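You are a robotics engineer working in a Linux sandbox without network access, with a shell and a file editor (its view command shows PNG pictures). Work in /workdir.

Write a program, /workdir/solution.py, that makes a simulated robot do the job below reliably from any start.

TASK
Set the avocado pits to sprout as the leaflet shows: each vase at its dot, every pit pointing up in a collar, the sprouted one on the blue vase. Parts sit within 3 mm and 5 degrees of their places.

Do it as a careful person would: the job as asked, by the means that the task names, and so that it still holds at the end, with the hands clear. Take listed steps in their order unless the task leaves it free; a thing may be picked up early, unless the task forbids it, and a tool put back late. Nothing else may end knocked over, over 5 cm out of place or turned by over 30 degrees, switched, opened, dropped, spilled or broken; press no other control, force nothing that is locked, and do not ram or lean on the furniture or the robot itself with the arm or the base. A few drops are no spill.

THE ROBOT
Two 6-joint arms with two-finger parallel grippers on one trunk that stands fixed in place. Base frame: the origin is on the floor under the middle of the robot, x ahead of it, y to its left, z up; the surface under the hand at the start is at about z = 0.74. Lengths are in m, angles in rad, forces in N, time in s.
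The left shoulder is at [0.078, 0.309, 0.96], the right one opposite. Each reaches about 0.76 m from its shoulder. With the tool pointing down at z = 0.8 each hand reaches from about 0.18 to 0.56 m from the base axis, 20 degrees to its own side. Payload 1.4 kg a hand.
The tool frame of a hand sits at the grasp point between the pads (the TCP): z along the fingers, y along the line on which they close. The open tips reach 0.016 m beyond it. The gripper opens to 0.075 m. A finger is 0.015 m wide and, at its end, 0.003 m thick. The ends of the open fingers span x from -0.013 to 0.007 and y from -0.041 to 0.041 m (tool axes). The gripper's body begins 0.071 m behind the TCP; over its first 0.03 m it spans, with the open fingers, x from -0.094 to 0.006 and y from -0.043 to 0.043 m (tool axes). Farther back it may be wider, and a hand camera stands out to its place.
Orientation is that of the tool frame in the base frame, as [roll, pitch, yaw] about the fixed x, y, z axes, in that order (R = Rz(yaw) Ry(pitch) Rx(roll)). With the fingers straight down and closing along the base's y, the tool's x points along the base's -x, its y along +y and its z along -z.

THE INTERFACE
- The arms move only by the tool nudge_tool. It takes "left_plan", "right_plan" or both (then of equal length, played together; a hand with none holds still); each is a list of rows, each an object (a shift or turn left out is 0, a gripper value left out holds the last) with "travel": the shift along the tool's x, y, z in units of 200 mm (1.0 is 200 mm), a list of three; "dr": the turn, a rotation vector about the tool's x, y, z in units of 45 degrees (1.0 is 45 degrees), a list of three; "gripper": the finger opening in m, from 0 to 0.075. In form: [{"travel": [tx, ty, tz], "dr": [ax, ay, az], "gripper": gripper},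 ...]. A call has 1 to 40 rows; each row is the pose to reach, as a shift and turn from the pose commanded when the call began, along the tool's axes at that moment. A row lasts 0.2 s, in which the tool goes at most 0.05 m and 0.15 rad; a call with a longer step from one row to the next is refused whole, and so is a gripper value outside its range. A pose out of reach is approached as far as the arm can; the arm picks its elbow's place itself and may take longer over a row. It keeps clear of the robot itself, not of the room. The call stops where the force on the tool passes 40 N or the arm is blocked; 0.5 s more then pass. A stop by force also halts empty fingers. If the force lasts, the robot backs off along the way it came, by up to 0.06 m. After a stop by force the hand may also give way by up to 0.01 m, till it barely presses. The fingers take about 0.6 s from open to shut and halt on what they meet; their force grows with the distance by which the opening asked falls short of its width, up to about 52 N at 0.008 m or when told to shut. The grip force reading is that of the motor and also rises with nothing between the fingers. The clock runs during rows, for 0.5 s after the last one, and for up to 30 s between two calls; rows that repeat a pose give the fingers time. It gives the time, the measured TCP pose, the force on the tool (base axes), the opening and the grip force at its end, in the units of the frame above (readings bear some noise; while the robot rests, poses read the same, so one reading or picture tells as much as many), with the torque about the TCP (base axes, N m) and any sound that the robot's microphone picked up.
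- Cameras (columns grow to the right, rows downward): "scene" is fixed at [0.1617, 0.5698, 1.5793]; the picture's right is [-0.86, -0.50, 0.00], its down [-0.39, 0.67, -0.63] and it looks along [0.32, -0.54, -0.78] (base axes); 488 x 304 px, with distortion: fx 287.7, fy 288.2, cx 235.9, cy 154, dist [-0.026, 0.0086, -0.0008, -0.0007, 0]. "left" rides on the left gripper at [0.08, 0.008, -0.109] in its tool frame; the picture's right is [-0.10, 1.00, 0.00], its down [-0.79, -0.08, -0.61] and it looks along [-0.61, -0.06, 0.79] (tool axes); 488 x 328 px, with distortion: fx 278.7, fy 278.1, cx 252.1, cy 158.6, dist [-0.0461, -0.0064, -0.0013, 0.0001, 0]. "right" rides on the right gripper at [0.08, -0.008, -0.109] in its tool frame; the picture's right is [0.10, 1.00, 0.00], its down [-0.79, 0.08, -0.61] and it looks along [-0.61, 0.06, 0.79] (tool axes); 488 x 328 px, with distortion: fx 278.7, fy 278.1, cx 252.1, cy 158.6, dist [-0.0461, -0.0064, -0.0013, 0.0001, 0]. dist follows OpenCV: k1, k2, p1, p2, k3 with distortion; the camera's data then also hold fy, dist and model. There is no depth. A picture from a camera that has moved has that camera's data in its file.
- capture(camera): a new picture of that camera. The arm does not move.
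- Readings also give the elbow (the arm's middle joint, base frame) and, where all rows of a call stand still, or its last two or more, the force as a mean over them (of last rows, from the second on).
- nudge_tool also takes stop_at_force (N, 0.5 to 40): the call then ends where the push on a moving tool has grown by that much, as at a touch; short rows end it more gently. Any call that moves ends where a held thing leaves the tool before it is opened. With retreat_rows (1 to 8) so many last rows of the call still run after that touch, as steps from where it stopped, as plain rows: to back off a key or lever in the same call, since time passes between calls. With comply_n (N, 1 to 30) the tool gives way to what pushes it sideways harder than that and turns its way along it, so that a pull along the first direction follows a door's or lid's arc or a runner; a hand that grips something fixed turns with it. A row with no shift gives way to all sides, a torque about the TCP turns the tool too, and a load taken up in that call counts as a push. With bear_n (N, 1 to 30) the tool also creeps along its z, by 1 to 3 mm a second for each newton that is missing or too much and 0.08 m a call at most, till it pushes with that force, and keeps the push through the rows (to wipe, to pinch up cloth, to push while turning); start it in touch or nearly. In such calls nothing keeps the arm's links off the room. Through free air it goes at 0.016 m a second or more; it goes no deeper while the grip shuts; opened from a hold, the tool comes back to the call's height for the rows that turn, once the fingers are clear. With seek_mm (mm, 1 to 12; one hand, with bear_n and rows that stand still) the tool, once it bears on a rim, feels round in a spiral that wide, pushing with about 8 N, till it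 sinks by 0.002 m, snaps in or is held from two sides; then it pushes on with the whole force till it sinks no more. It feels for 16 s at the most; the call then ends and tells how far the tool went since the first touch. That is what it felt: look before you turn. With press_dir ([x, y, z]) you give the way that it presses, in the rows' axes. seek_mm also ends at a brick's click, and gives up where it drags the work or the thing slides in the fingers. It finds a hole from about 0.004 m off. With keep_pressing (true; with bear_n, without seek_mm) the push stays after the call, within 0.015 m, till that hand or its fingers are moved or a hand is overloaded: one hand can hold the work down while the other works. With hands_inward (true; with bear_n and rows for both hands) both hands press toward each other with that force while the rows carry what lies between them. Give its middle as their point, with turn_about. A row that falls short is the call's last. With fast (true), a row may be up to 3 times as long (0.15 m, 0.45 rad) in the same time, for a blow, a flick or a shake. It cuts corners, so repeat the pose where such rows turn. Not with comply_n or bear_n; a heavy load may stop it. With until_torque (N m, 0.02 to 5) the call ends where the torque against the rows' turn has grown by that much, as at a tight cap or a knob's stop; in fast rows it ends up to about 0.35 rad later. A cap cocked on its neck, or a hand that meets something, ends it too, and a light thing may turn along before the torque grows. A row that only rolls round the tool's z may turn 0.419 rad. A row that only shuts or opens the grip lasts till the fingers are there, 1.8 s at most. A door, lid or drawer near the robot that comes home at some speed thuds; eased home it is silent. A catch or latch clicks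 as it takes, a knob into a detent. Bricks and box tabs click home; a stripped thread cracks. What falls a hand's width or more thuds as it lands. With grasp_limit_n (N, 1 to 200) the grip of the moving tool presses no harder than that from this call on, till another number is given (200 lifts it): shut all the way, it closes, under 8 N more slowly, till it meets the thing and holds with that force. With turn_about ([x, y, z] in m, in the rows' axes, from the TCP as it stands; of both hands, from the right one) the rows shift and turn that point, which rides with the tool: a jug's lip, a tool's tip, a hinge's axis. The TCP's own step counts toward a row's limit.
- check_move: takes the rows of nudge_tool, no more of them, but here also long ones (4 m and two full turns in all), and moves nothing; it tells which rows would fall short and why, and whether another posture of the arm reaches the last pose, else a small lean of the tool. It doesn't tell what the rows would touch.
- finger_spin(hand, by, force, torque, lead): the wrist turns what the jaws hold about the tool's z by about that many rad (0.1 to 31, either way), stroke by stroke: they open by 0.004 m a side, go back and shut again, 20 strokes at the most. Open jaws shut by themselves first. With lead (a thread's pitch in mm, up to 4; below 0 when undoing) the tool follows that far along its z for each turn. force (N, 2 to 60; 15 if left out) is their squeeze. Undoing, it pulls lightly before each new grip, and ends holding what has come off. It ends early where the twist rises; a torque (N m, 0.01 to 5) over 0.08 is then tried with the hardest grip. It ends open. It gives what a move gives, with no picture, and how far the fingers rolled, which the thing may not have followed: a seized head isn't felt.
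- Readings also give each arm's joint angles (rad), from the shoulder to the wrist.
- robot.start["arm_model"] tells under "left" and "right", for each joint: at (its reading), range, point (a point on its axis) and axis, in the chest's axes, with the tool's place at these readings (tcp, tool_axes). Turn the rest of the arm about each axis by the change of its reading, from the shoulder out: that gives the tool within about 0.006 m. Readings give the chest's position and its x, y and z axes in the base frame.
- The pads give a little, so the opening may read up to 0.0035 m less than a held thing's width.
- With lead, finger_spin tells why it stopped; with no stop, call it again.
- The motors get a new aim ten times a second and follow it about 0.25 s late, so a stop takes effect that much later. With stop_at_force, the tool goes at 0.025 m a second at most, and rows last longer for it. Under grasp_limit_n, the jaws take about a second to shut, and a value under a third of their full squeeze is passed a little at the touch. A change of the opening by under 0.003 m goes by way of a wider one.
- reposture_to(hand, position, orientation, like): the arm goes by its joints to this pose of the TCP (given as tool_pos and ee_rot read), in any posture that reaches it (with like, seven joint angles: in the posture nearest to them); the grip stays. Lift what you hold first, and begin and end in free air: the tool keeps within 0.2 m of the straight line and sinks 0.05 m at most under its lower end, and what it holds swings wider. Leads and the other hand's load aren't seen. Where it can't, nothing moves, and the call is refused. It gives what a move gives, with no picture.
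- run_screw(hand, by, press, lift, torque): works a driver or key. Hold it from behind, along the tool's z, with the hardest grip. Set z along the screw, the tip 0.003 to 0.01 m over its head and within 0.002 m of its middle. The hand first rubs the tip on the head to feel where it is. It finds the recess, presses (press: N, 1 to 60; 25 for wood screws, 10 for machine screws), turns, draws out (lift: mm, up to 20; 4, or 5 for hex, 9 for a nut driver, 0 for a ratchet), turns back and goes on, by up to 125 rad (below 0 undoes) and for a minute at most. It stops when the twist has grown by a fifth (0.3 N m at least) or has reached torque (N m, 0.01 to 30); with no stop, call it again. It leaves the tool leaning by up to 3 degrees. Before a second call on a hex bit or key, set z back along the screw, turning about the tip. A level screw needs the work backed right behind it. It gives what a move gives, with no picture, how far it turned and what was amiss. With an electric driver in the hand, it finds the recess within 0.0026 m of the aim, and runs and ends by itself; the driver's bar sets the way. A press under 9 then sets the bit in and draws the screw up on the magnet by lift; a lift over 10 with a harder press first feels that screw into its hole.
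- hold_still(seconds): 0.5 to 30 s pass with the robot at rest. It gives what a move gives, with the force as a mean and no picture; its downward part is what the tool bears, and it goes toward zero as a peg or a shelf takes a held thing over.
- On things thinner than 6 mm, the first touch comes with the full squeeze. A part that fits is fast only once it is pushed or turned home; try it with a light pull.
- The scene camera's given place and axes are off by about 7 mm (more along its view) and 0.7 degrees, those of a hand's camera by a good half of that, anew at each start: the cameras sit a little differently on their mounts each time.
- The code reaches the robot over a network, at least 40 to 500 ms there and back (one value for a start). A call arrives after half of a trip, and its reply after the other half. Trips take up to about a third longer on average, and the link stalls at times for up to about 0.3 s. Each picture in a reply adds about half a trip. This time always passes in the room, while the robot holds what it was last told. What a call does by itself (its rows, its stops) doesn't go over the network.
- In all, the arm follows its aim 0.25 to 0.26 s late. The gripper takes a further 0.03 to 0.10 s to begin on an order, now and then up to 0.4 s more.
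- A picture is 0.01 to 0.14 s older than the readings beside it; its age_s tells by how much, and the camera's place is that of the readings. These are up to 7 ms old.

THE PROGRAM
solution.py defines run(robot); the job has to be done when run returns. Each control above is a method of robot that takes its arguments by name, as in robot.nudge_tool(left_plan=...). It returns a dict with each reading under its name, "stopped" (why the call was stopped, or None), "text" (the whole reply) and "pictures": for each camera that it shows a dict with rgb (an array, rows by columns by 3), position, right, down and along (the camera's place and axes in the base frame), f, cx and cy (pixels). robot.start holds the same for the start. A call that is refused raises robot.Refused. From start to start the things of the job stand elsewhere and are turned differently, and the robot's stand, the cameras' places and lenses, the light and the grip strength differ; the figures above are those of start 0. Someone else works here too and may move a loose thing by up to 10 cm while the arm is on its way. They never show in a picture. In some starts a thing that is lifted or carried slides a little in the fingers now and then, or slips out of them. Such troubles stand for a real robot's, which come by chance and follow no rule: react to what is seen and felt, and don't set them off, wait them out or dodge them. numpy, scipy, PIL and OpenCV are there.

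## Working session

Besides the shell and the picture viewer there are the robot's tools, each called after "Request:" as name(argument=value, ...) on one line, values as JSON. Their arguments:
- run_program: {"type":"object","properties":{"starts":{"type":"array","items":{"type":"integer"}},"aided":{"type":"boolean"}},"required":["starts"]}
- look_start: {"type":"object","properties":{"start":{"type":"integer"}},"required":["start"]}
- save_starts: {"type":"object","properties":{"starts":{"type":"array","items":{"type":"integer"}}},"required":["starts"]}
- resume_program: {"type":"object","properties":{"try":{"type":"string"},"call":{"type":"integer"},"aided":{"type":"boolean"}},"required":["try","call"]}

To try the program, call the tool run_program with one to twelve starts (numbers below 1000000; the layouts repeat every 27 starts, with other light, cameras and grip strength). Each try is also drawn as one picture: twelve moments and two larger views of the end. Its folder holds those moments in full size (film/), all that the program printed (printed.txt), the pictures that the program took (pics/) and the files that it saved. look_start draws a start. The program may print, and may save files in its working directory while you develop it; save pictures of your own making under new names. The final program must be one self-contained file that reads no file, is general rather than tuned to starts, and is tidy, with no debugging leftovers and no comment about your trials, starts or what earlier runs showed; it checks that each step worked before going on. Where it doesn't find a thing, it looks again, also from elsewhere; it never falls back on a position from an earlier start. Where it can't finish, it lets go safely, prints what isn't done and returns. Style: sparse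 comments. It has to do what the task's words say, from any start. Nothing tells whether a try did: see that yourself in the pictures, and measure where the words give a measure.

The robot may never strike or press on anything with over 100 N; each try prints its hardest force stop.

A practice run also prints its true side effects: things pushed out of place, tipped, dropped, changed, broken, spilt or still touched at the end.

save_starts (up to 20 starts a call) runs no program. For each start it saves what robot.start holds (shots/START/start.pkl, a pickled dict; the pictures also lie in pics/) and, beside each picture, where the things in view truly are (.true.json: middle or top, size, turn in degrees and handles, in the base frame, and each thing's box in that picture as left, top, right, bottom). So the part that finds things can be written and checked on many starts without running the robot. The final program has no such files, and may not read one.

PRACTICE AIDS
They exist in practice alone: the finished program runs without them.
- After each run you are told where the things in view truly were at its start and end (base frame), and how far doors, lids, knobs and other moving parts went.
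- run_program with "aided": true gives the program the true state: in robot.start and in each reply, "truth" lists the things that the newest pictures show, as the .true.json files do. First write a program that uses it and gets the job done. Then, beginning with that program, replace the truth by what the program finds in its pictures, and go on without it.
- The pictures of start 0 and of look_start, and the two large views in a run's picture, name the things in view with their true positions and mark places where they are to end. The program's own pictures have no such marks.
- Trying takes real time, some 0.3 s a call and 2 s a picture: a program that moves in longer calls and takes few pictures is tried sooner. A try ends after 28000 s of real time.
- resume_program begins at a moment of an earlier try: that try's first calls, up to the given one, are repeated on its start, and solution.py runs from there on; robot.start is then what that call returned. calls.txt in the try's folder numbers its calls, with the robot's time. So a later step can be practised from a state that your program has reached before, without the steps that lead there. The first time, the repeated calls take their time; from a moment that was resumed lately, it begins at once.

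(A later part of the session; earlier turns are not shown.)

```bash
cd /workdir; cat src/kin.py src/vision.py src/shapes.py src/parts.py
```

```text
from functools import partial
import numpy as np
from scipy.spatial.transform import Rotation

HANDS = ('left', 'right')
SIDE = {'left': 1.0, 'right': -1.0}
UP = np.array([0.0, 0.0, 1.0])
WRIST_TO_TCP = np.array([0.044, 0.0, 0.1663])
UPPER, FORE, FORE_BEND, LINK = 0.264, np.hypot(0.06, 0.245), np.arctan2(0.06, 0.245), 0.074
Q_LOW = np.array([-2.5, -1.5, FORE_BEND, -1.536, -1.536, -2.059])
Q_HIGH = np.array([2.5, 2.05, 3.05, 1.536, 1.536, 2.059])


def unit(v):
    v = np.asarray(v, float)
    return v / (np.linalg.norm(v, axis=-1, keepdims=True) + 1e-12)


def rot(v):
    return Rotation.from_rotvec(np.asarray(v, float)).as_matrix()


def rotvec(R):
    return Rotation.from_matrix(R).as_rotvec()


def pose(R, p):
    T = np.zeros(np.broadcast_shapes(np.shape(R)[:-2], np.shape(p)[:-1]) + (4, 4))
    T[..., :3, :3], T[..., :3, 3], T[..., 3, 3] = R, p, 1
    return T


def inv(T):
    return pose(T[:3, :3].T, -T[:3, :3].T @ T[:3, 3])


def apply(T, pts):
    return np.asarray(pts, float) @ T[:3, :3].T + T[:3, 3]


def shifted(T, d):
    return pose(T[..., :3, :3], T[..., :3, 3] + d)


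def turn_about(k, a):
    i, j = (k + 1) % 3, (k + 2) % 3
    R = np.zeros(np.shape(a) + (3, 3))
    R[..., k, k], R[..., i, i], R[..., j, j], R[..., j, i], R[..., i, j] = 1, np.cos(a), np.cos(a), np.sin(a), -np.sin(a)
    return R


rx, ry, rz = [partial(turn_about, k) for k in range(3)]


def angle(a, b):
    return np.arctan2(np.linalg.norm(np.cross(a, b), axis=-1), np.sum(np.multiply(a, b), -1))


def between(A, B, n):
    """n poses on the straight way from A to B, ending at B."""
    t = np.arange(1, n + 1)[:, None] / n
    return pose(A[:3, :3] @ rot(t * rotvec(A[:3, :3].T @ B[:3, :3])), A[:3, 3] + t * (B[:3, 3] - A[:3, 3]))


def gap(A, B):
    """The shift and the turn from one pose to another."""
    return np.linalg.norm(B[:3, 3] - A[:3, 3]), np.linalg.norm(rotvec(A[:3, :3].T @ B[:3, :3]))


def arm_base(hand):
    return np.array([0.06, 0.3 * SIDE[hand], 0.96])


def joints_of(hand, read):
    """The six joint angles in a convention that is the same for both arms."""
    s = -SIDE[hand]
    return np.array([s * read[0], read[1], read[3], read[4], s * (read[5] - np.pi / 2), s * read[6]])


def chain(hand, q):
    """Joint points, joint axes and the tool pose; q may be a stack of postures."""
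    q0, q1, q2, q3, q4, q5 = np.moveaxis(q, -1, 0)
    R0 = rz(q0)
    base = arm_base(hand) + 0 * R0[..., 0]
    shoulder = base + 0.02 * R0[..., 0]
    elbow = shoulder + R0 @ ry(q1) @ [0, 0, UPPER]
    knuckle = elbow + R0 @ ry(q1 + q2) @ [-0.06, 0, 0.245]
    R4 = R0 @ ry(q1 + q2 + q3)
    wrist = knuckle + R4[..., 2] * LINK
    R = R4 @ rx(q4) @ rz(q5)
    points = np.stack([base, shoulder, elbow, knuckle, wrist, wrist], -2)
    axes = np.stack([R0[..., 2], R0[..., 1], R0[..., 1], R0[..., 1], R4[..., 0], R[..., 2]], -2)
    return points, axes, pose(R, wrist + R @ WRIST_TO_TCP)


def fk(hand, q):
    return chain(hand, q)[2]


def postures(hand, T):
    """Elbow-up joint angles for a stack of tool poses, and how far each lies inside the joints' ranges."""
    R = T[..., :3, :3]
    x, y, z = np.moveaxis(T[..., :3, 3] - R @ WRIST_TO_TCP - arm_base(hand), -1, 0)
    q0 = np.arctan2(y, x)
    M = rz(-q0) @ R
    q4 = -np.arcsin(np.clip(M[..., 1, 2], -1, 1))
    pitch = np.arctan2(M[..., 0, 2], M[..., 2, 2]) % (2 * np.pi)
    q5 = np.arctan2(M[..., 1, 0], M[..., 1, 1])
    r, z = np.hypot(x, y) - 0.02 - LINK * np.sin(pitch), z - LINK * np.cos(pitch)
    c = np.clip((r * r + z * z - UPPER ** 2 - FORE ** 2) / (2 * UPPER * FORE), -1, 1)
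    bend = np.arccos(c)
    q1 = np.arctan2(r, z) - np.arctan2(FORE * np.sin(bend), UPPER + FORE * c)
    q2 = bend + FORE_BEND
    q = np.stack([q0, q1, q2, pitch - q1 - q2, q4, q5], -1)
    return q, np.minimum(q - Q_LOW, Q_HIGH - q)


def ik(hand, T):
    q, room = postures(hand, T)
    return q if room.min() > 1e-6 else None


def tool_axes(heading, lean, roll=0.0):
    """Tool orientation that leans from straight down toward a heading, then rolls about the fingers."""
    return rz(heading) @ ry(np.pi - lean) @ rz(roll)
import cv2
from scipy.ndimage import gaussian_filter1d
from kin import *

RNG = np.random.default_rng(0)


def ramp(v, zero, one):
    return np.clip((v - zero) / (one - zero), 0, 1)


# By the logarithms of red over green, of green over blue, and of the brightness.
TINTS = {
    'slate': lambda a, b, light: ramp(a + b, 0.55, 0.35) * ramp(light, 0.6, 0.42),
    'stone': lambda a, b, light: ramp(light, 0.3, 0.55) * ramp(a + b, 0.12, 0.2) * ramp(a + b, 0.58, 0.46),
    'orange': lambda a, b, light: ramp(a, 0.34, 0.5),
    'green': lambda a, b, light: ramp(b - 2.2 * a, 0.18, 0.36) * ramp(b, 0.08, 0.2) * ramp(light, 0.7, 0.5),
    'blue': lambda a, b, light: ramp(0.4 * np.clip(a, 0, 0.15) - b, 0.04, 0.15),
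    'collar': lambda a, b, light: ramp(light, 0.15, 0.4) * ramp(b, 0.22, 0.12),
    'pit': lambda a, b, light: ramp(a, 0.27, 0.37) * ramp(1.9 * a - b, 0.05, 0.15) * ramp(a, 0.6, 0.5),
}


def twist(x, centre=(0, 0, 0)):
    """The rigid motion that turns by x[:3] about a centre and shifts by x[3:]."""
    R = rot(x[:3])
    return pose(R, centre - R @ centre + x[3:])


def camera_pose(pic):
    u, _, vt = np.linalg.svd(np.array([pic['right'], pic['down'], pic['along']], float).T)
    return pose(u @ vt, pic['position'])


class View:
    """A picture with its camera's pose, and the depth of the gripper where that hides the scene."""

    def __init__(self, pic, C):
        self.C = C
        self.focal = np.array([pic['f'], pic.get('fy', pic['f'])])
        self.middle = np.array([pic['cx'], pic['cy']])
        self.dist = np.array(pic.get('dist', np.zeros(5)), float)
        self.rgb = cv2.GaussianBlur(np.asarray(pic['rgb'], np.float32), (0, 0), 0.7)
        self.size = np.array(self.rgb.shape[1::-1])
        self.near = np.full(self.rgb.shape[:2], np.inf, np.float32)
        self.slate, self.tints = np.array([90.0, 87.0, 77.0]), {}

    def local_to_pixel(self, X):
        xy = X[..., :2] / np.maximum(X[..., 2:], 1e-3)
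        x, y = xy[..., 0], xy[..., 1]
        k1, k2, p1, p2, _ = self.dist
        r = np.minimum(x * x + y * y, 2.0)
        d = 1 + k1 * r + k2 * r * r
        bent = [x * d + 2 * p1 * x * y + p2 * (r + 2 * x * x), y * d + p1 * (r + 2 * y * y) + 2 * p2 * x * y]
        return np.stack(bent, -1) * self.focal + self.middle

    def local(self, P):
        return (np.asarray(P) - self.C[:3, 3]) @ self.C[:3, :3]

    def project(self, P):
        return self.local_to_pixel(self.local(P))

    def ray(self, uv):
        X = np.append((np.asarray(uv) - self.middle) / self.focal, 1.0)
        for _ in range(4):
            X[:2] += (uv - self.local_to_pixel(X)) / self.focal
        return unit(self.C[:3, :3] @ X)

    def sample(self, image, uv):
        uv = np.asarray(uv, np.float32)
        flat = uv.ndim == 2
        out = cv2.remap(image, uv[:, None] if flat else uv, None, cv2.INTER_LINEAR, borderMode=cv2.BORDER_REPLICATE)
        return out[:, 0] if flat else out

    def shows(self, P, border=2):
        X = self.local(P)
        uv = self.local_to_pixel(X)
        inside = (X[..., 2] > 0.03) & np.all((uv >= border) & (uv <= self.size - 1 - border), -1)
        ij = np.clip(np.round(uv), 0, self.size - 1).astype(int)
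        return inside & (X[..., 2] < self.near[ij[..., 1], ij[..., 0]])

    def colour(self, name):
        """How much each pixel looks like a part, judged against the colour of the slate board."""
        if name not in self.tints:
            red, light, blue = np.moveaxis(np.log((self.rgb + 3) / (self.slate + 3)), 2, 0)
            self.tints[name] = TINTS[name](red - light, light - blue, light).astype(np.float32)
        return self.tints[name]

    def balance(self, slate):
        self.slate, self.tints = slate, {}

    def hide(self, X):
        """Marks the surface through these points, given in the camera's frame, as hiding what is behind it."""
        ij = np.round(self.local_to_pixel(X)).astype(int)
        ok = (X[:, 2] > 0.02) & np.all((ij >= 0) & (ij < self.size), 1)
        self.near[:] = np.inf
        np.minimum.at(self.near, (ij[ok, 1], ij[ok, 0]), X[ok, 2])
        self.near = cv2.erode(self.near, np.ones((7, 7), np.uint8))


class Edges:
    """Points on a model's edges, each with the line across which its edge is sought in a view.

    P are the points, tangent the edges' directions. shade is +1 where the picture should get brighter toward
    `outward`, -1 where darker and 0 where unknown; tint weighs a colour map that should end at the edge;
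    blur is over 1 for edges that are less sure than most.
    """

    def __init__(self, view, P, tangent, outward, shade=0.0, tint=0.0, colour=None, blur=1.0):
        keep = view.shows(P)
        self.view, self.colour, self.P = view, colour, P[keep]
        self.shade = np.broadcast_to(shade, len(P))[keep]
        self.tint = np.broadcast_to(tint, len(P))[keep]
        self.blur = np.broadcast_to(blur, len(P))[keep]
        self.uv = view.project(self.P)
        flow = np.stack([view.project(self.P + 1e-5 * e) - self.uv for e in np.eye(3)], -1) / 1e-5
        along = unit(np.einsum('nij,nj->ni', flow, tangent[keep]))
        normal = np.stack([-along[:, 1], along[:, 0]], 1)
        pull = np.einsum('ni,nij->nj', normal, flow)
        sign = np.where(np.sum(pull * outward[keep], 1) < 0, -1.0, 1.0)[:, None]
        self.along, self.normal, self.pull = along, normal * sign, pull * sign
        self.J = None

    def moved_about(self, centre):
        """Pixels that each edge moves for a twist about the centre."""
        return np.hstack([np.cross(self.P - centre, self.pull), self.pull])

    def profiles(self, offsets):
        """Edge contrast, and the merit of an edge, at each offset along each line."""
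        def read(image, across, aside=0.0):
            at = self.uv[:, None] + (offsets + across)[:, None] * self.normal[:, None] + aside * self.along[:, None]
            return self.view.sample(image, at)

        a, b, c, d = [read(self.view.rgb, i, j) for i in (-0.7, 0.7) for j in (-0.7, 0.7)]
        step, skew = (c + d - a - b) / 2, (b + d - a - c) / 2
        contrast = np.linalg.norm(step, axis=2)
        light = np.linalg.norm(a + b + c + d, axis=2) / 4 + 40
        merit = np.maximum(contrast - np.linalg.norm(skew, axis=2) - 1, 0) / light
        merit = merit ** 2 / (merit ** 2 + 0.04 ** 2) * (1 + np.minimum(merit, 0.3)) / 1.3
        merit[step.sum(2) * self.shade[:, None] < 0] = 0
        if self.colour is not None:
            drop = read(self.colour, -2.0) - read(self.colour, 2.5)
            merit *= np.clip(1 + self.tint[:, None] * (drop - 0.3), 0, 1.5)
        return contrast, merit


def coarse_search(edges, cov, gap):
    """The step, within the Gaussian (gap, cov), that lays the edges best on the picture's."""
    J = np.vstack([e.J for e in edges])
    L = np.linalg.cholesky(cov)
    _, strength, basis = np.linalg.svd(J @ L / np.sqrt(len(J)), full_matrices=False)
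    L = L @ basis[strength > 0.25].T
    A, start = J @ L, J @ gap
    spread = np.sqrt(np.mean(np.sum(A * A, 1)))
    if spread < 0.7:
        return gap
    reach = int(min(3.5 * spread + 4, 60))
    table = np.vstack([e.profiles(np.arange(-reach, reach + 1.0))[1] for e in edges])
    table -= np.median(table, axis=1, keepdims=True)
    rows = np.arange(len(J)) * table.shape[1]
    mean, root = np.zeros(A.shape[1]), 1.3 * np.eye(A.shape[1])
    for _ in range(9):
        blur = max(0.25 * np.sqrt(np.mean(np.sum((A @ root) ** 2, 1))), 0.7)
        soft = gaussian_filter1d(table, blur, axis=1, mode='constant').ravel() * np.sqrt(blur)
        Z = mean + RNG.standard_normal((1200, len(mean))) @ root.T
        at = np.clip(Z @ A.T + start + reach + 0.5, 0, 2 * reach).astype(int)
        score = soft[at + rows].mean(1) - 0.002 * np.sum(Z * Z, 1)
        best = Z[np.argsort(-score)[:50]]
        mean = best[:25].mean(0)
        root = np.linalg.cholesky(1.3 * np.cov(best.T).reshape(len(mean), -1) + 1e-9 * np.eye(len(mean)))
    return gap + L @ mean


def nearest_edges(e, window):
    """For each line the offset of the best edge near it, and that edge's merit."""
    offsets = np.arange(-2 * window - 0.5, 2 * window + 0.6, 0.5)
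    contrast, merit = e.profiles(offsets)
    before, here, after = contrast[:, :-2], contrast[:, 1:-1], contrast[:, 2:]
    merit = merit[:, 1:-1] * ((here >= before) & (here > after))
    k = np.argmax(merit * np.exp(-0.5 * (offsets[1:-1] / window) ** 2), 1)
    pick = np.arange(len(k)), k
    shift = 0.25 * (before[pick] - after[pick]) / np.minimum(before[pick] - 2 * here[pick] + after[pick], -1e-6)
    return offsets[k + 1] + np.clip(shift, -0.5, 0.5), np.minimum(merit[pick], 1)


class Fit:
    """Fits the parameters x of a model, known as a Gaussian, to pictures. model(x) gives a list of Edges."""

    def __init__(self, model, prior, cov, search=True):
        self.x, self.cov, self.support, self.count = prior.copy(), cov, 0.0, 0
        info = np.linalg.inv(cov)
        for stage, window in enumerate([None, 2.5, 1.5, 1.0, 1.0][0 if search else 1:]):
            edges = [e for e in model(self.x) if len(e.P)]
            self.count = sum(len(e.P) for e in edges)
            if self.count < 12:
                self.support = 0.0
                return
            if window is None:
                self.x = self.x + coarse_search(edges, cov, prior - self.x)
                continue
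            J = np.vstack([e.J for e in edges])
            offset, merit = np.hstack([nearest_edges(e, window) for e in edges])
            blur, step = np.concatenate([e.blur for e in edges]), np.zeros(len(prior))
            for _ in range(4):
                miss = offset - J @ step
                weight = merit / (1 + (miss / (0.45 * window * blur)) ** 2) ** 2 / 0.6 ** 2 / blur ** 3.5
                H = info + J.T @ (J * weight[:, None])
                step = np.linalg.solve(H, J.T @ (weight * offset) + info @ (prior - self.x))
            self.x, self.cov = self.x + step, np.linalg.inv(H)
            agree = np.minimum(merit / 0.5, 1) * np.exp(-0.5 * ((offset - J @ step) / 0.7) ** 2 / blur)
            self.support = float(agree.mean())
            self.edges, self.agree, self.miss = edges, agree, offset - J @ step


def polyline(points, spacing):
    """Points and tangents along a chain of straight pieces."""
    P, tangent = [], []
    for a, b in zip(np.asarray(points, float)[:-1], np.asarray(points, float)[1:]):
        n = max(int(round(np.linalg.norm(b - a) / spacing)), 1)
        P.append(a + (b - a) * (np.arange(n)[:, None] + 0.5) / n)
        tangent.append(np.tile(unit(b - a), (n, 1)))
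    return np.vstack(P), np.vstack(tangent)


def circle(n):
    """Radial and tangent directions round the z axis."""
    a = (np.arange(n) + 0.5) * 2 * np.pi / n
    return np.c_[np.cos(a), np.sin(a), 0 * a], np.c_[-np.sin(a), np.cos(a), 0 * a]


def fit_solid(solid, views, sd, others=(), frame=np.eye(3)):
< truncated lines 357-380 >
...9, 0.084, 0.03])
SOCKET_PITCH, SOCKET_RADIUS, SOCKET_DEPTH = 0.095, 0.0244, 0.018
LEAFLET_SIZE, LEAFLET_LEAN = np.array([0.42, 0.3, 0.006]), np.radians(30)
OPEN = 0.075

# A finger by its height along the tool's z: its back edge's x and its thickness.
FINGER_Z = np.array([-0.055, -0.046, -0.033, -0.020, -0.013, 0.0, 0.016])
FINGER_BACK = np.array([-0.094, -0.094, -0.060, -0.038, -0.029, -0.016, -0.001])
FINGER_THICK = np.array([0.024, 0.021, 0.015, 0.010, 0.007, 0.005, 0.003])
FINGER_FRONT = 0.008


def nominal_mount(hand):
    s = SIDE[hand]
    z = unit([-0.608, -0.0597 * s, 0.7917])
    x = np.array([-0.0977 * s, 0.9952, 0.0])
    x = unit(x - z * (x @ z))
    return pose(np.c_[x, np.cross(z, x), z], [0.08, 0.008 * s, -0.109])


def finger_outline(width):
    """The fingers' edges that the hand camera sees against the room, in the tool frame."""
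    pieces = [([(7.9, 1.3, 16), (8.2, 6.5, -13.5), (8.2, 19.2, -44)], 1)]
    if width > 0.03:
        pieces.append(([(0, -0.7, 15), (-14.7, -0.8, 0), (-32.9, 0.4, -20)], -1))
    out = []
    for side in (1, -1):
        for points, facing in pieces:
            P, tangent = polyline((np.array(points) / 1000 + [0, width / 2, 0]) * [1, side, 1], 0.0025)
            out.append((P, tangent, np.tile([0.0, side * facing, 0.0], (len(P), 1))))
        tip = [[0.0065, side * (width / 2 + 0.0005), 0.016]] * 2
        out.append((np.array(tip), np.array([[0, 1.0, 0]] * 2), np.array([UP] * 2)))
    return [np.vstack(column) for column in zip(*out)]


def finger_skin(spacing):
    """Points on the inner, front and outer faces of the finger on the +y side, when shut."""
    P = []
    for z in np.append(np.arange(FINGER_Z[0], FINGER_Z[-1], spacing), FINGER_Z[-1]):
        back, thick = np.interp(z, FINGER_Z, FINGER_BACK), np.interp(z, FINGER_Z, FINGER_THICK)
        ring = [(back, 0, z), (FINGER_FRONT, 0, z), (FINGER_FRONT, thick, z), (back, 0.8 * thick, z)]
        P += [polyline(ring, spacing)[0], ring]
    return np.vstack(P)


FINE_FINGER = finger_skin(0.001)
PALM_FACE = np.array([(x, y, z) for y in np.arange(-0.05, 0.05, 0.0007) for x, z in
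                      [(0.006, z) for z in np.arange(-0.09, -0.053, 0.0007)] +
                      [(x, -0.055) for x in np.arange(-0.012, 0.006, 0.0007)]])
FINGER_ROOT = np.array([(x, y, z) for y in np.arange(0, 0.025, 0.0007) for x, z in
                        [(x, -0.062) for x in np.arange(-0.05, 0.008, 0.0007)] +
                        [(0.008, z) for z in np.arange(-0.062, -0.04, 0.0007)]])


def gripper_skin(width):
    finger = np.vstack([FINE_FINGER, FINGER_ROOT]) + [0, width / 2, 0]
    return np.vstack([finger, finger * [1, -1, 1], PALM_FACE])


class Box:
    tint = None

    def __init__(self, T, size):
        self.T, self.size = T, np.asarray(size, float)

    centre = property(lambda self: self.T[:3, 3])
    bound = property(lambda self: np.linalg.norm(self.size) / 2)

    def moved(self, T):
        return type(self)(T @ self.T, self.size)

    def local(self, P):
        return (P - self.centre) @ self.T[:3, :3]

    def distance(self, P):
        d = np.abs(self.local(P)) - self.size / 2
        return np.linalg.norm(np.maximum(d, 0), axis=-1) + np.minimum(d.max(-1), 0)

    def sides(self, trim, spacing):
        """Points, tangents and outward directions along each edge of the top."""
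        a, b, c = self.size / 2
        for normal, half, reach in [((1, 0, 0), b, a), ((-1, 0, 0), b, a), ((0, 1, 0), a, b), ((0, -1, 0), a, b)]:
            middle, along = np.array(normal) * reach + c * UP, np.cross(UP, normal) * (half - trim)
            P, tangent = polyline(apply(self.T, [middle - along, middle + along]), spacing)
            yield P, tangent, np.tile(self.T[:3, :3] @ normal, (len(P), 1))

    def edges(self, view, others=()):
        eye = view.C[:3, 3]
        P, tangent, outward, shade = [np.concatenate(column) for column in zip(*self.outline(eye))]
        free = view.shows(P)
        free[free] = in_sight(P[free], eye, others, 0.002)
        colour = view.colour(self.tint) if self.tint else None
        return Edges(view, P[free], tangent[free], outward[free], shade[free], 3.0, colour)


class Board(Box):
    tint = 'slate'

    @classmethod
    def at(cls, place):
        return cls(pose(rz(place[2]), [place[0], place[1], BOARD_Z - BOARD_SIZE[2] / 2]), BOARD_SIZE)

    def outline(self, eye):
        for P, tangent, outward in self.sides(0.02, 0.012):
            facing = (eye - P[0]) @ outward[0] > 0
            yield P - facing * self.size[2] * UP, tangent, outward, np.ones(len(P))


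class Block(Box):
    """The vase block. Like the board's, its x axis runs from the robot's right to its left."""

    @classmethod
    def at(cls, place):
        return cls(pose(rz(place[2]), [place[0], place[1], BLOCK_Z - BLOCK_SIZE[2] / 2]), BLOCK_SIZE)

    def socket(self, k):
        return apply(self.T, [k * SOCKET_PITCH, 0, self.size[2] / 2 - SOCKET_DEPTH])

    def distance(self, P):
        X = self.local(P)
        off = X[..., 0] - SOCKET_PITCH * np.clip(np.round(X[..., 0] / SOCKET_PITCH), -1, 1)
        hollow = np.minimum(SOCKET_RADIUS - np.hypot(off, X[..., 1]), X[..., 2] - self.size[2] / 2 + SOCKET_DEPTH)
        return np.maximum(super().distance(P), hollow)

    def outline(self, eye):
        for P, tangent, outward in self.sides(0.003, 0.007):
            yield P, tangent, outward, np.zeros(len(P))
        radial, tangent = [v @ self.T[:3, :3].T for v in circle(32)]
        for k in (-1, 0, 1):
            rim = self.socket(k) + SOCKET_DEPTH * self.T[:3, 2] + SOCKET_RADIUS * radial
            yield rim, tangent, radial, np.ones(len(rim))


class Leaflet(Box):
    @classmethod
    def at(cls, place):
        """The card whose lower edge has its middle at x, y and runs along the yaw."""
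        R = rz(place[2]) @ rx(LEAFLET_LEAN - np.pi / 2)
        centre = np.array([place[0], place[1], TABLE_Z]) + R @ [0, -0.158, -LEAFLET_SIZE[2] / 2]
        return cls(pose(R, centre), LEAFLET_SIZE)

    def outline(self, eye):
        for P, tangent, outward in self.sides(0.005, 0.01):
            yield P, tangent, outward, np.zeros(len(P))

    def crossed(self, eye, P):
        """Which sight lines through these points meet the card."""
        a, b = self.local(eye), self.local(P)
        reach = a[2] / (a[2] - b[..., 2:] + 1e-9)
        return (reach[..., 0] > 0) & np.all(np.abs(a + reach * (b - a))[..., :2] < self.size[:2] / 2 + 0.006, -1)


SIGHT_STEPS = np.concatenate([np.arange(0.002, 0.07, 0.002), np.arange(0.07, 0.4, 0.008)])


def in_sight(P, eye, solids, margin=0.0):
    """Which points the eye sees past the solids."""
    way = unit(eye - P)
    free = np.ones(len(P), bool)
    for solid in solids:
        to = solid.centre - P
        near = np.flatnonzero(free & (np.linalg.norm(np.cross(to, way), axis=1) < solid.bound + 0.003))
        if len(near):
            far = np.minimum(SIGHT_STEPS, np.linalg.norm(eye - P[near], axis=1, keepdims=True))
            depth = solid.distance(P[near, None] + far[..., None] * way[near, None])
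            free[near] = np.all(depth > np.minimum(margin, 0.1 * far - 0.0006), axis=1)
    return free
from shapes import *


def upright(axis):
    """A rotation whose z is the axis."""
    return rot(np.cross(UP, axis) * angle(UP, axis) / max(np.hypot(*axis[:2]), 1e-9) if axis[2] > -0.99999 else
               [np.pi, 0, 0])


class Shape:
    """A body of revolution. Profiles are (radius, height over the foot) in mm: up the outside, down the inside.

    rings are the creases that show as edges: radius, height, and the shade toward the outside (see Edges).
    """
    CELL, PAD = 0.0005, 0.03

    def __init__(self, kind, tint, outside, inside=(), rings=(), extra=()):
        self.kind, self.tint = kind, tint
        self.outside = np.array(outside, float) / 1000
        self.radius, self.height = self.outside.max(0)
        self.rings = [(r / 1000, z / 1000, shade) for r, z, shade in rings]
        self.profile = np.array([*outside, *extra, *inside], float) / 1000
        self.top = self.profile[:, 1].max()
        self.body = self.distance_table(np.array([*outside, *inside], float) / 1000)
        self.table = self.distance_table(self.profile) if len(extra) else self.body
        flat = np.c_[self.outside[:, 0], 0 * self.outside[:, 0], self.outside[:, 1]]
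        P = polyline(flat, 0.0002)[0][:, ::2]
        self.curve = gaussian_filter1d(P, 1.2, axis=0, mode='nearest')
        slope = unit(np.gradient(gaussian_filter1d(P, 6.0 if kind == 'pit' else 1.5, axis=0, mode='nearest'), axis=0))
        self.normals = np.c_[slope[:, 1], -slope[:, 0]]
        self.skin = np.vstack([circle(max(int(r / 0.0012), 6))[0] * r + z * UP for r, z in
                               [*self.outside[1:-1:3 if kind == 'pit' else 1], *P[::45], *np.array(extra).reshape(-1, 2) / 1000]])

    def distance_table(self, profile):
        ring = np.vstack([profile, profile[::-1] * [-1, 1]])
        mask = np.zeros(np.round(np.array([self.top + 2 * self.PAD, 4 * self.PAD]) / self.CELL * 4).astype(int), np.uint8)
        cv2.fillPoly(mask, [np.round((ring + [2 * self.PAD, self.PAD]) / self.CELL * 4).astype(np.int32)], 1)
        field = np.where(mask, 1 - distance_transform_edt(mask), distance_transform_edt(1 - mask)) * self.CELL / 4
        return field[::4, mask.shape[1] // 2::4].astype(np.float32)

    def distance(self, r, z, table):
        i, j = (z + self.PAD) / self.CELL, r / self.CELL
        a, b = np.clip(i, 0, table.shape[0] - 1), np.minimum(j, table.shape[1] - 1)
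        near = table[(a + 0.5).astype(int), (b + 0.5).astype(int)]
        return near + 0.9 * self.CELL * np.hypot(i - a, j - b)

    def outline(self, eye, spacing):
        """Points, tangents, outward directions, shades and tints of the edges seen from an eye, in the shape's frame."""
        (r, z), (nr, nz) = self.curve.T, self.normals.T
        reach, turn = max(np.hypot(*eye[:2]), 1e-6), rz(np.arctan2(eye[1], eye[0]))
        cos = (nr * r - nz * (eye[2] - z)) / (np.maximum(nr, 1e-6) * reach)
        out = []
        live = (np.minimum(cos[:-1], cos[1:]) < 1) & (np.maximum(cos[:-1], cos[1:]) > -1)
        for run in np.split(np.arange(len(live)), np.flatnonzero(np.diff(live)) + 1):
            if not live[run[0]]:
                continue
            k = np.arange(run[0], run[-1] + 2)
            phi = np.arccos(np.clip(cos[k], -1, 1))
            length = np.append(0, np.cumsum(np.sqrt(np.diff(r[k]) ** 2 + np.diff(z[k]) ** 2 + (r[k][1:] * np.diff(phi)) ** 2)))
            at = np.arange(spacing / 2, length[-1], spacing)
            a, R, Z, NR, NZ = [np.interp(at, length, v) for v in (phi, r[k], z[k], nr[k], nz[k])]
            for c, s in ((np.cos(a), np.sin(a)), (np.cos(a), -np.sin(a))):
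                P, outward = np.c_[R * c, R * s, Z] @ turn.T, np.c_[NR * c, NR * s, NZ] @ turn.T
                out.append((P, unit(np.cross(outward, eye - P)), outward, np.zeros(len(P)), np.full(len(P), 0.6)))
        rim = np.vstack([np.ones((1, 3))] + [o[0] for o in out])
        for R, Z, shade in self.rings:
            radial, tangent = circle(int(2 * np.pi * R / spacing))
            P = radial * R + Z * UP
            fresh = np.linalg.norm(P[:, None] - rim, axis=2).min(1) > 0.7 * spacing
            out.append((P[fresh], tangent[fresh], radial[fresh], np.full(fresh.sum(), shade), np.zeros(fresh.sum())))
        return [np.concatenate(column) for column in zip(*out)]


class Body:
    """A shape at a place: T has its origin at the foot and its z along the axis."""

    def __init__(self, shape, T):
        self.shape, self.T = shape, T

    foot = property(lambda self: self.T[:3, 3])
    axis = property(lambda self: self.T[:3, 2])
    centre = property(lambda self: self.foot + self.axis * self.shape.height / 2)
    bound = property(lambda self: np.hypot(self.shape.radius, self.shape.top - self.shape.height / 2))
    tilt = property(lambda self: angle(self.axis, UP))

    def moved(self, T):
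        return Body(self.shape, T @ self.T)

    def distance(self, P, bare=False):
        d = P - self.foot
        z = d @ self.axis
        r = np.sqrt(np.maximum(np.einsum('...i,...i->...', d, d) - z * z, 0))
        return self.shape.distance(r, z, self.shape.body if bare else self.shape.table)

    def unhidden(self, P, eye):
        past = P[:, None] + unit(eye - P)[:, None] * np.arange(0.002, self.shape.height + 0.02, 0.002)[:, None]
        return self.distance(past, True).min(1) > -0.0006

    def edges(self, view, others=()):
        eye, R = view.C[:3, 3], self.T[:3, :3]
        spacing = np.linalg.norm(eye - self.centre) / (130 if self.shape.kind == 'pit' else 70)
        X, tangent, outward, shade, tint = self.shape.outline(apply(inv(self.T), eye), spacing)
        P = apply(self.T, X)
        free = view.shows(P) & self.unhidden(P, eye)
        free[free] = in_sight(P[free], eye, others, 0.001)
        # The glaze mirrors the table along a vase's flanks, which blurs them and makes them seem thinner.
        flank = (self.shape.kind == 'vase') & (X[:, 2] < self.shape.height - 0.008)
        P = apply(self.T, X - 0.0003 * flank[:, None] * outward)
        return Edges(view, P[free], tangent[free] @ R.T, outward[free] @ R.T, shade[free], tint[free],
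                     view.colour(self.shape.tint), np.where(flank, 2.0, 1.0)[free])

    def showing(self, view, others=()):
        """The share of the near side that the view can see, and how much of that has the right colour."""
        eye, P = view.C[:3, 3], apply(self.T, self.shape.skin)
        P = P[self.distance(P + 0.004 * unit(eye - P), True) > 0.001]
        P = P[self.unhidden(P, eye) & (self.distance(P, True) < 0.001)]
        seen = P[view.shows(P)]
        seen = seen[in_sight(seen, eye, others, 0.001)]
        if len(seen) < 3:
            return 0.0, 0.0
        return len(seen) / len(P), float(view.sample(view.colour(self.shape.tint), view.project(seen)).mean())


def vase_shape(tint, h):
    lip = h - 0.6
    outside = [(0, 0), (22.5, 0), (23.5, 1), (23.5, h - 27), (21.2, h - 18), (19.5, h - 10), (19.7, lip), (16.5, lip)]
    return Shape('vase', tint, outside, [(16.5, h - 10), (20.5, h - 27), (20.5, 4), (0, 4)],
                 [(19.7, lip, 0), (16.5, lip, 1)])


def pit_shape(extra=()):
    c = np.cos(np.linspace(0, np.pi, 34))
    return Shape('pit', 'pit', np.c_[np.sqrt(1 - c * c) * np.polyval([1.35, -0.4, 3.77, 17.45], c), 22.25 * (1 - c)], extra=extra)


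SHAPES = {
    'orange': vase_shape('orange', 70), 'green': vase_shape('green', 90), 'blue': vase_shape('blue', 110),
    'collar': Shape('collar', 'collar', [(0, 0), (14, 0), (14, 9), (27.2, 16), (27.2, 26), (23.4, 26)],
                    [(11.4, 14), (11.4, 0.2), (0, 0.2)], [(27.2, 26, 0), (23.4, 26, 0)]),
    'pit': pit_shape(),
    'sprout': pit_shape([(3, 44.5), (5, 70), (13, 78), (13, 86), (0, 86)]),
}
STAND = Shape('stand', None, [(0, 0), (15.5, 0), (15.5, 10), (11.5, 10)], [(11.5, 0.2), (0, 0.2)])
```

```bash
cd /workdir; tail -25 src/vision.py; head -12 src/shapes.py; cat src/calib.py src/arm.py src/dev.py
```

```text
    """Radial and tangent directions round the z axis."""
    a = (np.arange(n) + 0.5) * 2 * np.pi / n
    return np.c_[np.cos(a), np.sin(a), 0 * a], np.c_[-np.sin(a), np.cos(a), 0 * a]


def fit_solid(solid, views, sd, others=(), frame=np.eye(3)):
    """Fits a solid's pose. sd holds the expected turns about, and shifts along, the frame's axes."""
    centre, n = solid.centre, len(views)
    to_world = np.kron(np.eye(2), frame)

    def model(x):
        out = []
        for k, view in enumerate(views):
            own = slice(6 + 3 * k, 9 + 3 * k)
            e = solid.moved(shifted(twist(to_world @ x[:6], centre), x[own])).edges(view, others)
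            e.J = np.zeros((len(e.P), len(x)))
            e.J[:, :6], e.J[:, own] = e.moved_about(centre) @ to_world, e.pull
            out.append(e)
        return out

    # Several views never agree exactly, so each may shift a little by itself.
    spread = np.append(sd, np.full(3 * n, 0.0006 if n > 1 else 1e-5))
    fit = Fit(model, np.zeros(len(spread)), np.diag(spread ** 2))
    fit.solid = solid.moved(twist(to_world @ fit.x[:6], centre))
    return fit
from scipy.ndimage import distance_transform_edt, map_coordinates
from vision import *

TABLE_Z, BOARD_Z, BLOCK_Z = 0.740, 0.752, 0.782
BOARD_SIZE, BLOCK_SIZE = np.array([0.66, 0.30, 0.012]), np.array([0.29, 0.084, 0.03])
SOCKET_PITCH, SOCKET_RADIUS, SOCKET_DEPTH = 0.095, 0.0244, 0.018
LEAFLET_SIZE, LEAFLET_LEAN = np.array([0.42, 0.3, 0.006]), np.radians(30)
OPEN = 0.075

# A finger by its height along the tool's z: its back edge's x and its thickness.
FINGER_Z = np.array([-0.055, -0.046, -0.033, -0.020, -0.013, 0.0, 0.016])
FINGER_BACK = np.array([-0.094, -0.094, -0.060, -0.038, -0.029, -0.016, -0.001])
from shapes import *

MOUNT_SD = np.array([0.006, 0.006, 0.006, 0.003, 0.003, 0.006])
# An arm's errors: its foot's twist, the joints' zeros, their sag under load, the waist's play, the flange's twist.
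FOOT, ZERO, SAG, PLAY, FLANGE = slice(0, 6), slice(6, 12), slice(12, 16), 16, slice(17, 23)
ERROR_SD = np.array([0.005] * 3 + [0.004] * 3 + [0.008] * 3 + [0.03] * 3 + [0.0005, 0.0005, 0.003, 0.003] + [0.001] +
                    [0.004] * 3 + [0.001] * 3)
ERROR_MEAN = np.zeros(23)
ERROR_MEAN[SAG], ERROR_MEAN[PLAY] = [0.0007, 0.0005, 0.006, 0.006], -0.002
SLOP_SD = np.array([0.0008] * 3 + [0.0003] * 3)


def gravity_torques(hand, q):
    points, axes, T = chain(hand, q)
    masses = np.array([0, 1.3, 1.0, 0.45, 0.35, 0.7])
    places = np.vstack([(points[:-1] + points[1:]) / 2, apply(T, [-0.04, 0, -0.1])])
    return np.array([np.cross(masses[j:] @ (places[j:] - points[j]), -9.8 * UP) @ axes[j] for j in range(1, 5)])


def true_tool(hand, errors, q, swing=0.0):
    """Where the tool really is at the joint readings q; swing is the way that the waist last turned."""
    bent = q + errors[ZERO]
    bent[1:5] += errors[SAG] * gravity_torques(hand, q)
    bent[0] += errors[PLAY] * swing
    return twist(errors[FOOT], arm_base(hand)) @ fk(hand, bent) @ twist(errors[FLANGE])


def find_mount(hand, shots):
    """The camera's pose on the tool, from the fingers' outlines in its views."""
    views = [(View(shot.pic, np.eye(4)), shot.width) for shot in shots]

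    def model(x):
        out = []
        for view, width in views:
            view.C = nominal_mount(hand) @ twist(x)
            e = Edges(view, *finger_outline(width), shade=1.0)
            e.J = -e.moved_about(view.C[:3, 3]) @ np.kron(np.eye(2), view.C[:3, :3])
            out.append(e)
        return out

    fit = max((Fit(model, np.zeros(6), np.diag(MOUNT_SD ** 2)) for _ in range(3)), key=lambda f: f.support)
    return nominal_mount(hand) @ twist(fit.x), fit.support


class Calibration:
    """Both arms' errors, estimated together with the places of the board and the block."""
    BOARD, BLOCK = slice(46, 49), slice(49, 52)

    def __init__(self, mounts, board):
        self.mounts, self.with_block = mounts, False
        self.x = np.concatenate([ERROR_MEAN, ERROR_MEAN, board, board])
        self.cov = np.diag(np.concatenate([ERROR_SD, ERROR_SD, [0.025, 0.025, 0.06], [0.005, 0.005, 0.03]]) ** 2)

    board = property(lambda self: Board.at(self.x[self.BOARD]))
    block = property(lambda self: Block.at(self.x[self.BLOCK]))

    @staticmethod
    def span(hand):
        return slice(0, 23) if hand == 'left' else slice(23, 46)

    def errors(self, hand):
        return self.x[self.span(hand)]

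    def add_block(self, place):
        self.x[self.BLOCK], self.with_block = place, True
        self.cov[:49, :49] *= 4

    def camera(self, view, errors):
        return true_tool(view.hand, errors, view.q, view.swing) @ self.mounts[view.hand]

    def fit(self, view, others=()):
        span = self.span(view.hand)
        prior = np.append(self.x, np.zeros(6))
        cov = np.diag(np.append(np.zeros(52), SLOP_SD ** 2))
        cov[:52, :52] = self.cov
        C, *moved = [self.camera(view, self.x[span] + 1e-5 * e) for e in np.eye(24, 23, -1)]
        A = np.array([np.append(rotvec(M[:3, :3] @ C[:3, :3].T), M[:3, 3] - C[:3, 3]) for M in moved]).T / 1e-5

        def model(x):
            C = self.camera(view, x[span])
            view.C = twist(x[52:], C[:3, 3]) @ C
            slabs = [Board.at(x[self.BOARD]), Block.at(x[self.BLOCK])][:1 + self.with_block]
            out = [slab.edges(view, [*slabs[k + 1:], *others]) for k, slab in enumerate(slabs)]
            for e, slab, own in zip(out, slabs, (self.BOARD, self.BLOCK)):
                e.J = np.zeros((len(e.P), 58))
                e.J[:, 52:] = -e.moved_about(C[:3, 3])
                e.J[:, span] = e.J[:, 52:] @ A
                e.J[:, own] = e.moved_about(slab.centre)[:, [3, 4, 2]]
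            return out

        best = None
        for _ in range(4):
            fit = Fit(model, prior, cov)
            if best is None or fit.support > best.support:
                best = fit
            if best.support > 0.72:
                break
        model(best.x)
        return best

    def learn(self, views, others=()):
        """Takes in each view that fits, and gives how well they fit."""
        supports = []
        for view in views:
            fit = self.fit(view, others)
            supports.append(fit.support)
            if fit.support > 0.5:
                self.x, self.cov = fit.x[:52], fit.cov[:52, :52]
        for view in views:
            view.C = self.camera(view, self.errors(view.hand))
        return np.array(supports)
from calib import *


class Arm:
    """One arm, moved in terms of where its tool really is."""

    trace = []  #dbg

    def __init__(self, robot, hand):
        self.robot, self.hand = robot, hand
        self.errors, self.mount, self.slate = ERROR_MEAN.copy(), nominal_mount(hand), None
        self.q, self.swing, self.stopped = joints_of(hand, robot.start[hand + '_joint angles']), 0.0, None
        self.note(robot.start)
        self.aim = self.read

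    def note(self, reply):
        hand, waist = self.hand, self.q[0]
        self.q = joints_of(hand, reply[hand + '_joint angles'])
        self.read = pose(Rotation.from_euler('xyz', reply[hand + '_ee_rot']).as_matrix(), reply[hand + '_tool_pos'])
        exact = ik(hand, self.read)
        if exact is not None and np.abs(exact - self.q).max() < 0.002:
            self.q = (self.q + exact) / 2
        self.swing = np.clip(self.swing + (self.q[0] - waist) / max(-self.errors[PLAY], 1e-4), -1, 1)
        self.width = reply[hand + '_width']
        self.force = np.array(reply.get(hand + '_mean force', reply[hand + '_contact_force']))

    @property
    def tool(self):
        return true_tool(self.hand, self.errors, self.q, self.swing)

    def joints_for(self, T):
        """The joint readings at which the tool really is at T."""
        q = postures(self.hand, T)[0]
        turn = q[0] - postures(self.hand, self.tool)[0][0]
        swing = np.sign(turn) if abs(turn) > 0.0006 else self.swing
        for _ in range(3):
            q = postures(self.hand, fk(self.hand, q) @ inv(true_tool(self.hand, self.errors, q, swing)) @ T)[0]
        return np.clip(q, Q_LOW, Q_HIGH)

    def send(self, aims, opening=None, **options):
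        """Plays a list of commanded poses; False if the robot stopped on the way."""
        for first in range(0, len(aims), 40):
            rows = []
            for T in aims[first:first + 40]:
                D = inv(self.aim) @ T
                rows.append({'travel': (D[:3, 3] / 0.2).tolist(), 'dr': (rotvec(D[:3, :3]) / (np.pi / 4)).tolist()})
                if opening is not None:
                    rows[-1]['gripper'] = float(opening)
            reply = self.robot.nudge_tool(**{self.hand + '_plan': rows}, **options)
            self.note(reply)
            self.stopped = reply['stopped'] or ('fell short' if 'out of reach' in reply['text'] else None)
            self.trace.append((self.hand, postures(self.hand, T)[0], self.q, len(rows), bool(self.stopped), options))  #dbg
            self.aim = self.read if self.stopped else T
            if self.stopped: print('    STOP', self.stopped[:130], self.force, self.width, reply['text'][-400:] * ('short' in self.stopped))  #dbg
            if self.stopped:
                return False
        return True

    def travel(self, poses, opening=None):
        """Goes through tool poses, by the joints."""
        way = [postures(self.hand, self.aim)[0], *map(self.joints_for, poses)]
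        aims = []
        for a, b in zip(way[:-1], way[1:]):
            shift, turn = gap(fk(self.hand, a), fk(self.hand, b))
            n = int(max(np.abs(b - a).max() / 0.08, shift / 0.025, turn / 0.08)) + 2
            while True:
                part = fk(self.hand, a + (b - a) * (1 - np.cos(np.linspace(0, np.pi, n + 1)))[:, None] / 2)
                if np.all(np.array([gap(A, B) for A, B in zip(part[:-1], part[1:])]) < [0.045, 0.14]):
                    break
                n += 2
            aims += list(part[1:])
        return self.send(aims + aims[-1:], opening)

    def glide(self, aim, step=0.008, **options):
        """Goes straight to a commanded pose."""
        shift, turn = gap(self.aim, aim)
        return self.send([*between(self.aim, aim, int(max(shift / step, turn / 0.05)) + 1), aim], **options)

    def move(self, T, **options):
        """Takes the tool straight to T, allowing for the way that it now trails its command."""
        return self.glide(self.aim @ inv(fk(self.hand, self.q)) @ fk(self.hand, self.joints_for(T)), **options)

    def settle(self, T, within, **options):
        """Moves to T, and again while the joints' friction leaves the tool short of it."""
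        for _ in range(4):
            if gap(self.tool, T)[0] < within and gap(self.tool, T)[1] < 0.008:
                break
            if not self.move(T, **options):
                return False
        return True

    def lower(self, T, stage):
        """Lowers the tool to T in stages, righting its course at each, till it rests; gives the height that is left."""
        stalls, above = 0, self.tool[2, 3] - T[2, 3]
        while above > 0.0004 and stalls < 2:
            step, before = min(stage, above), above
            free = self.move(shifted(T, (above - step) * UP), stop_at_force=12)
            above = self.tool[2, 3] - T[2, 3]
            stalls += 2 * (not free) + (before - above < 0.35 * step)
            print('      lower', (self.tool - T)[:3, 3] * 1e3, self.force, 'lag %.1f' % ((self.read - self.aim)[2, 3] * 1e3))  #dbg
        return above

    def grip(self, opening, **options):
        return self.send([self.aim] * 3, opening, **options)

    def look(self):
        return self.view(self.robot.capture(camera=self.hand)['pictures'][self.hand])

    def view(self, pic):
        view = View(pic, self.tool @ self.mount)
        view.pic, view.hand, view.q, view.swing, view.width = pic, self.hand, self.q, self.swing, self.width
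        self.prepare(view)
        return view

    def prepare(self, view):
        view.hide(apply(inv(self.mount), gripper_skin(view.width)))
        if self.slate is not None:
            view.balance(self.slate)
import pickle,sys,time
from job import *
np.set_printoptions(precision=2,suppress=True,linewidth=200)
class Rec:
    def __init__(s,r): s.r=r; s.start=r.start; s.Refused=r.Refused; s.truth=r.start.get('truth'); s.n=0; s.clock=0
    def capture(s,**k):
        x=s.r.capture(**k); s.truth=x.get('truth'); s.n+=1; return x
    def nudge_tool(s,**k):
        x=s.r.nudge_tool(**k); s.clock=x['clock']; return x
    def __getattr__(s,n): return getattr(s.r,n)
LOG=[]
def draw(fit,view,k=2):
    im=cv2.resize(np.clip(255*(view.pic['rgb']/255)**.7,0,255).astype(np.uint8),None,fx=k,fy=k,interpolation=cv2.INTER_CUBIC); n=0
    for e in getattr(fit,'edges',[]):
        for u in e.uv:
            if e.view is view: cv2.circle(im,(int((u[0]+.5)*k),int((u[1]+.5)*k)),1,(0,255,0) if fit.agree[n]>.5 else (255,0,255),-1)
            n+=1
    return im
def log(self,tag,fit,views):
    print('[%d]'%len(LOG),end='')
    for v in views:
        im=np.ascontiguousarray(draw(fit,v)[::-1,::-1]); cv2.putText(im,'%d %s'%(len(LOG),tag),(5,25),0,.9,(255,0,255),2); cv2.imwrite('fit%03d.jpg'%len(LOG),im[...,::-1],[cv2.IMWRITE_JPEG_QUALITY,85])
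        LOG.append(dict(tag=tag,pic=v.pic,C=v.C,width=v.width,hand=v.hand,slate=v.slate,mount=self.arms[v.hand].mount,T=fit.solid.T,truth=self.robot.truth,
                        things=[(type(t).__name__,[n for n in SHAPES if SHAPES[n] is getattr(t,'shape',0)],t.T) for t in self.scene.things()]))
Watch.log=log
WORD=dict(orange='orange',green='green',blue='blue',collar='collar',pit='plain',sprout='sprouted')
def true(job,part):
    near=job.load.body.moved(job.load.arm.tool).centre if job.load else part.body.centre
    L=sorted([t for t in job.robot.truth or [] if 'centre' in t and any(w in t['name'] for w in ('vase','collar','pit')) and 'block' not in t['name']],key=lambda t:np.linalg.norm(np.array(t['centre'])-near))
    return [(t['name'].split()[0],t['centre'],t.get('tilt')) for t in L[:2]]
Watch.true=true
class Tee:
    def __init__(s): s.f=open('full.txt','w')
    def write(s,t): s.f.write(t); s.f.flush()
    def flush(s): pass
def dev_run(robot,body):
    out=sys.stdout; sys.stdout=Tee(); job=Job(Rec(robot)); t=time.process_time()
    try: body(job)
    except Exception:
        import traceback; traceback.print_exc(file=sys.stdout)
    finally:
        sys.stdout=out; pickle.dump(LOG,open('log.pkl','wb')); pickle.dump(Arm.trace,open('trace.pkl','wb')); pickle.dump(job.scene,open('scene.pkl','wb'))
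        L=open('full.txt').read().split('\n'); print('cpu %.0f pics %d'%(time.process_time()-t,job.robot.n),'done',job.scene and ''.join(str(int(job.scene.is_done(*s))) for s in STEPS),'trouble',sum('TROUBLE' in l for l in L),L[-2][:60])
```

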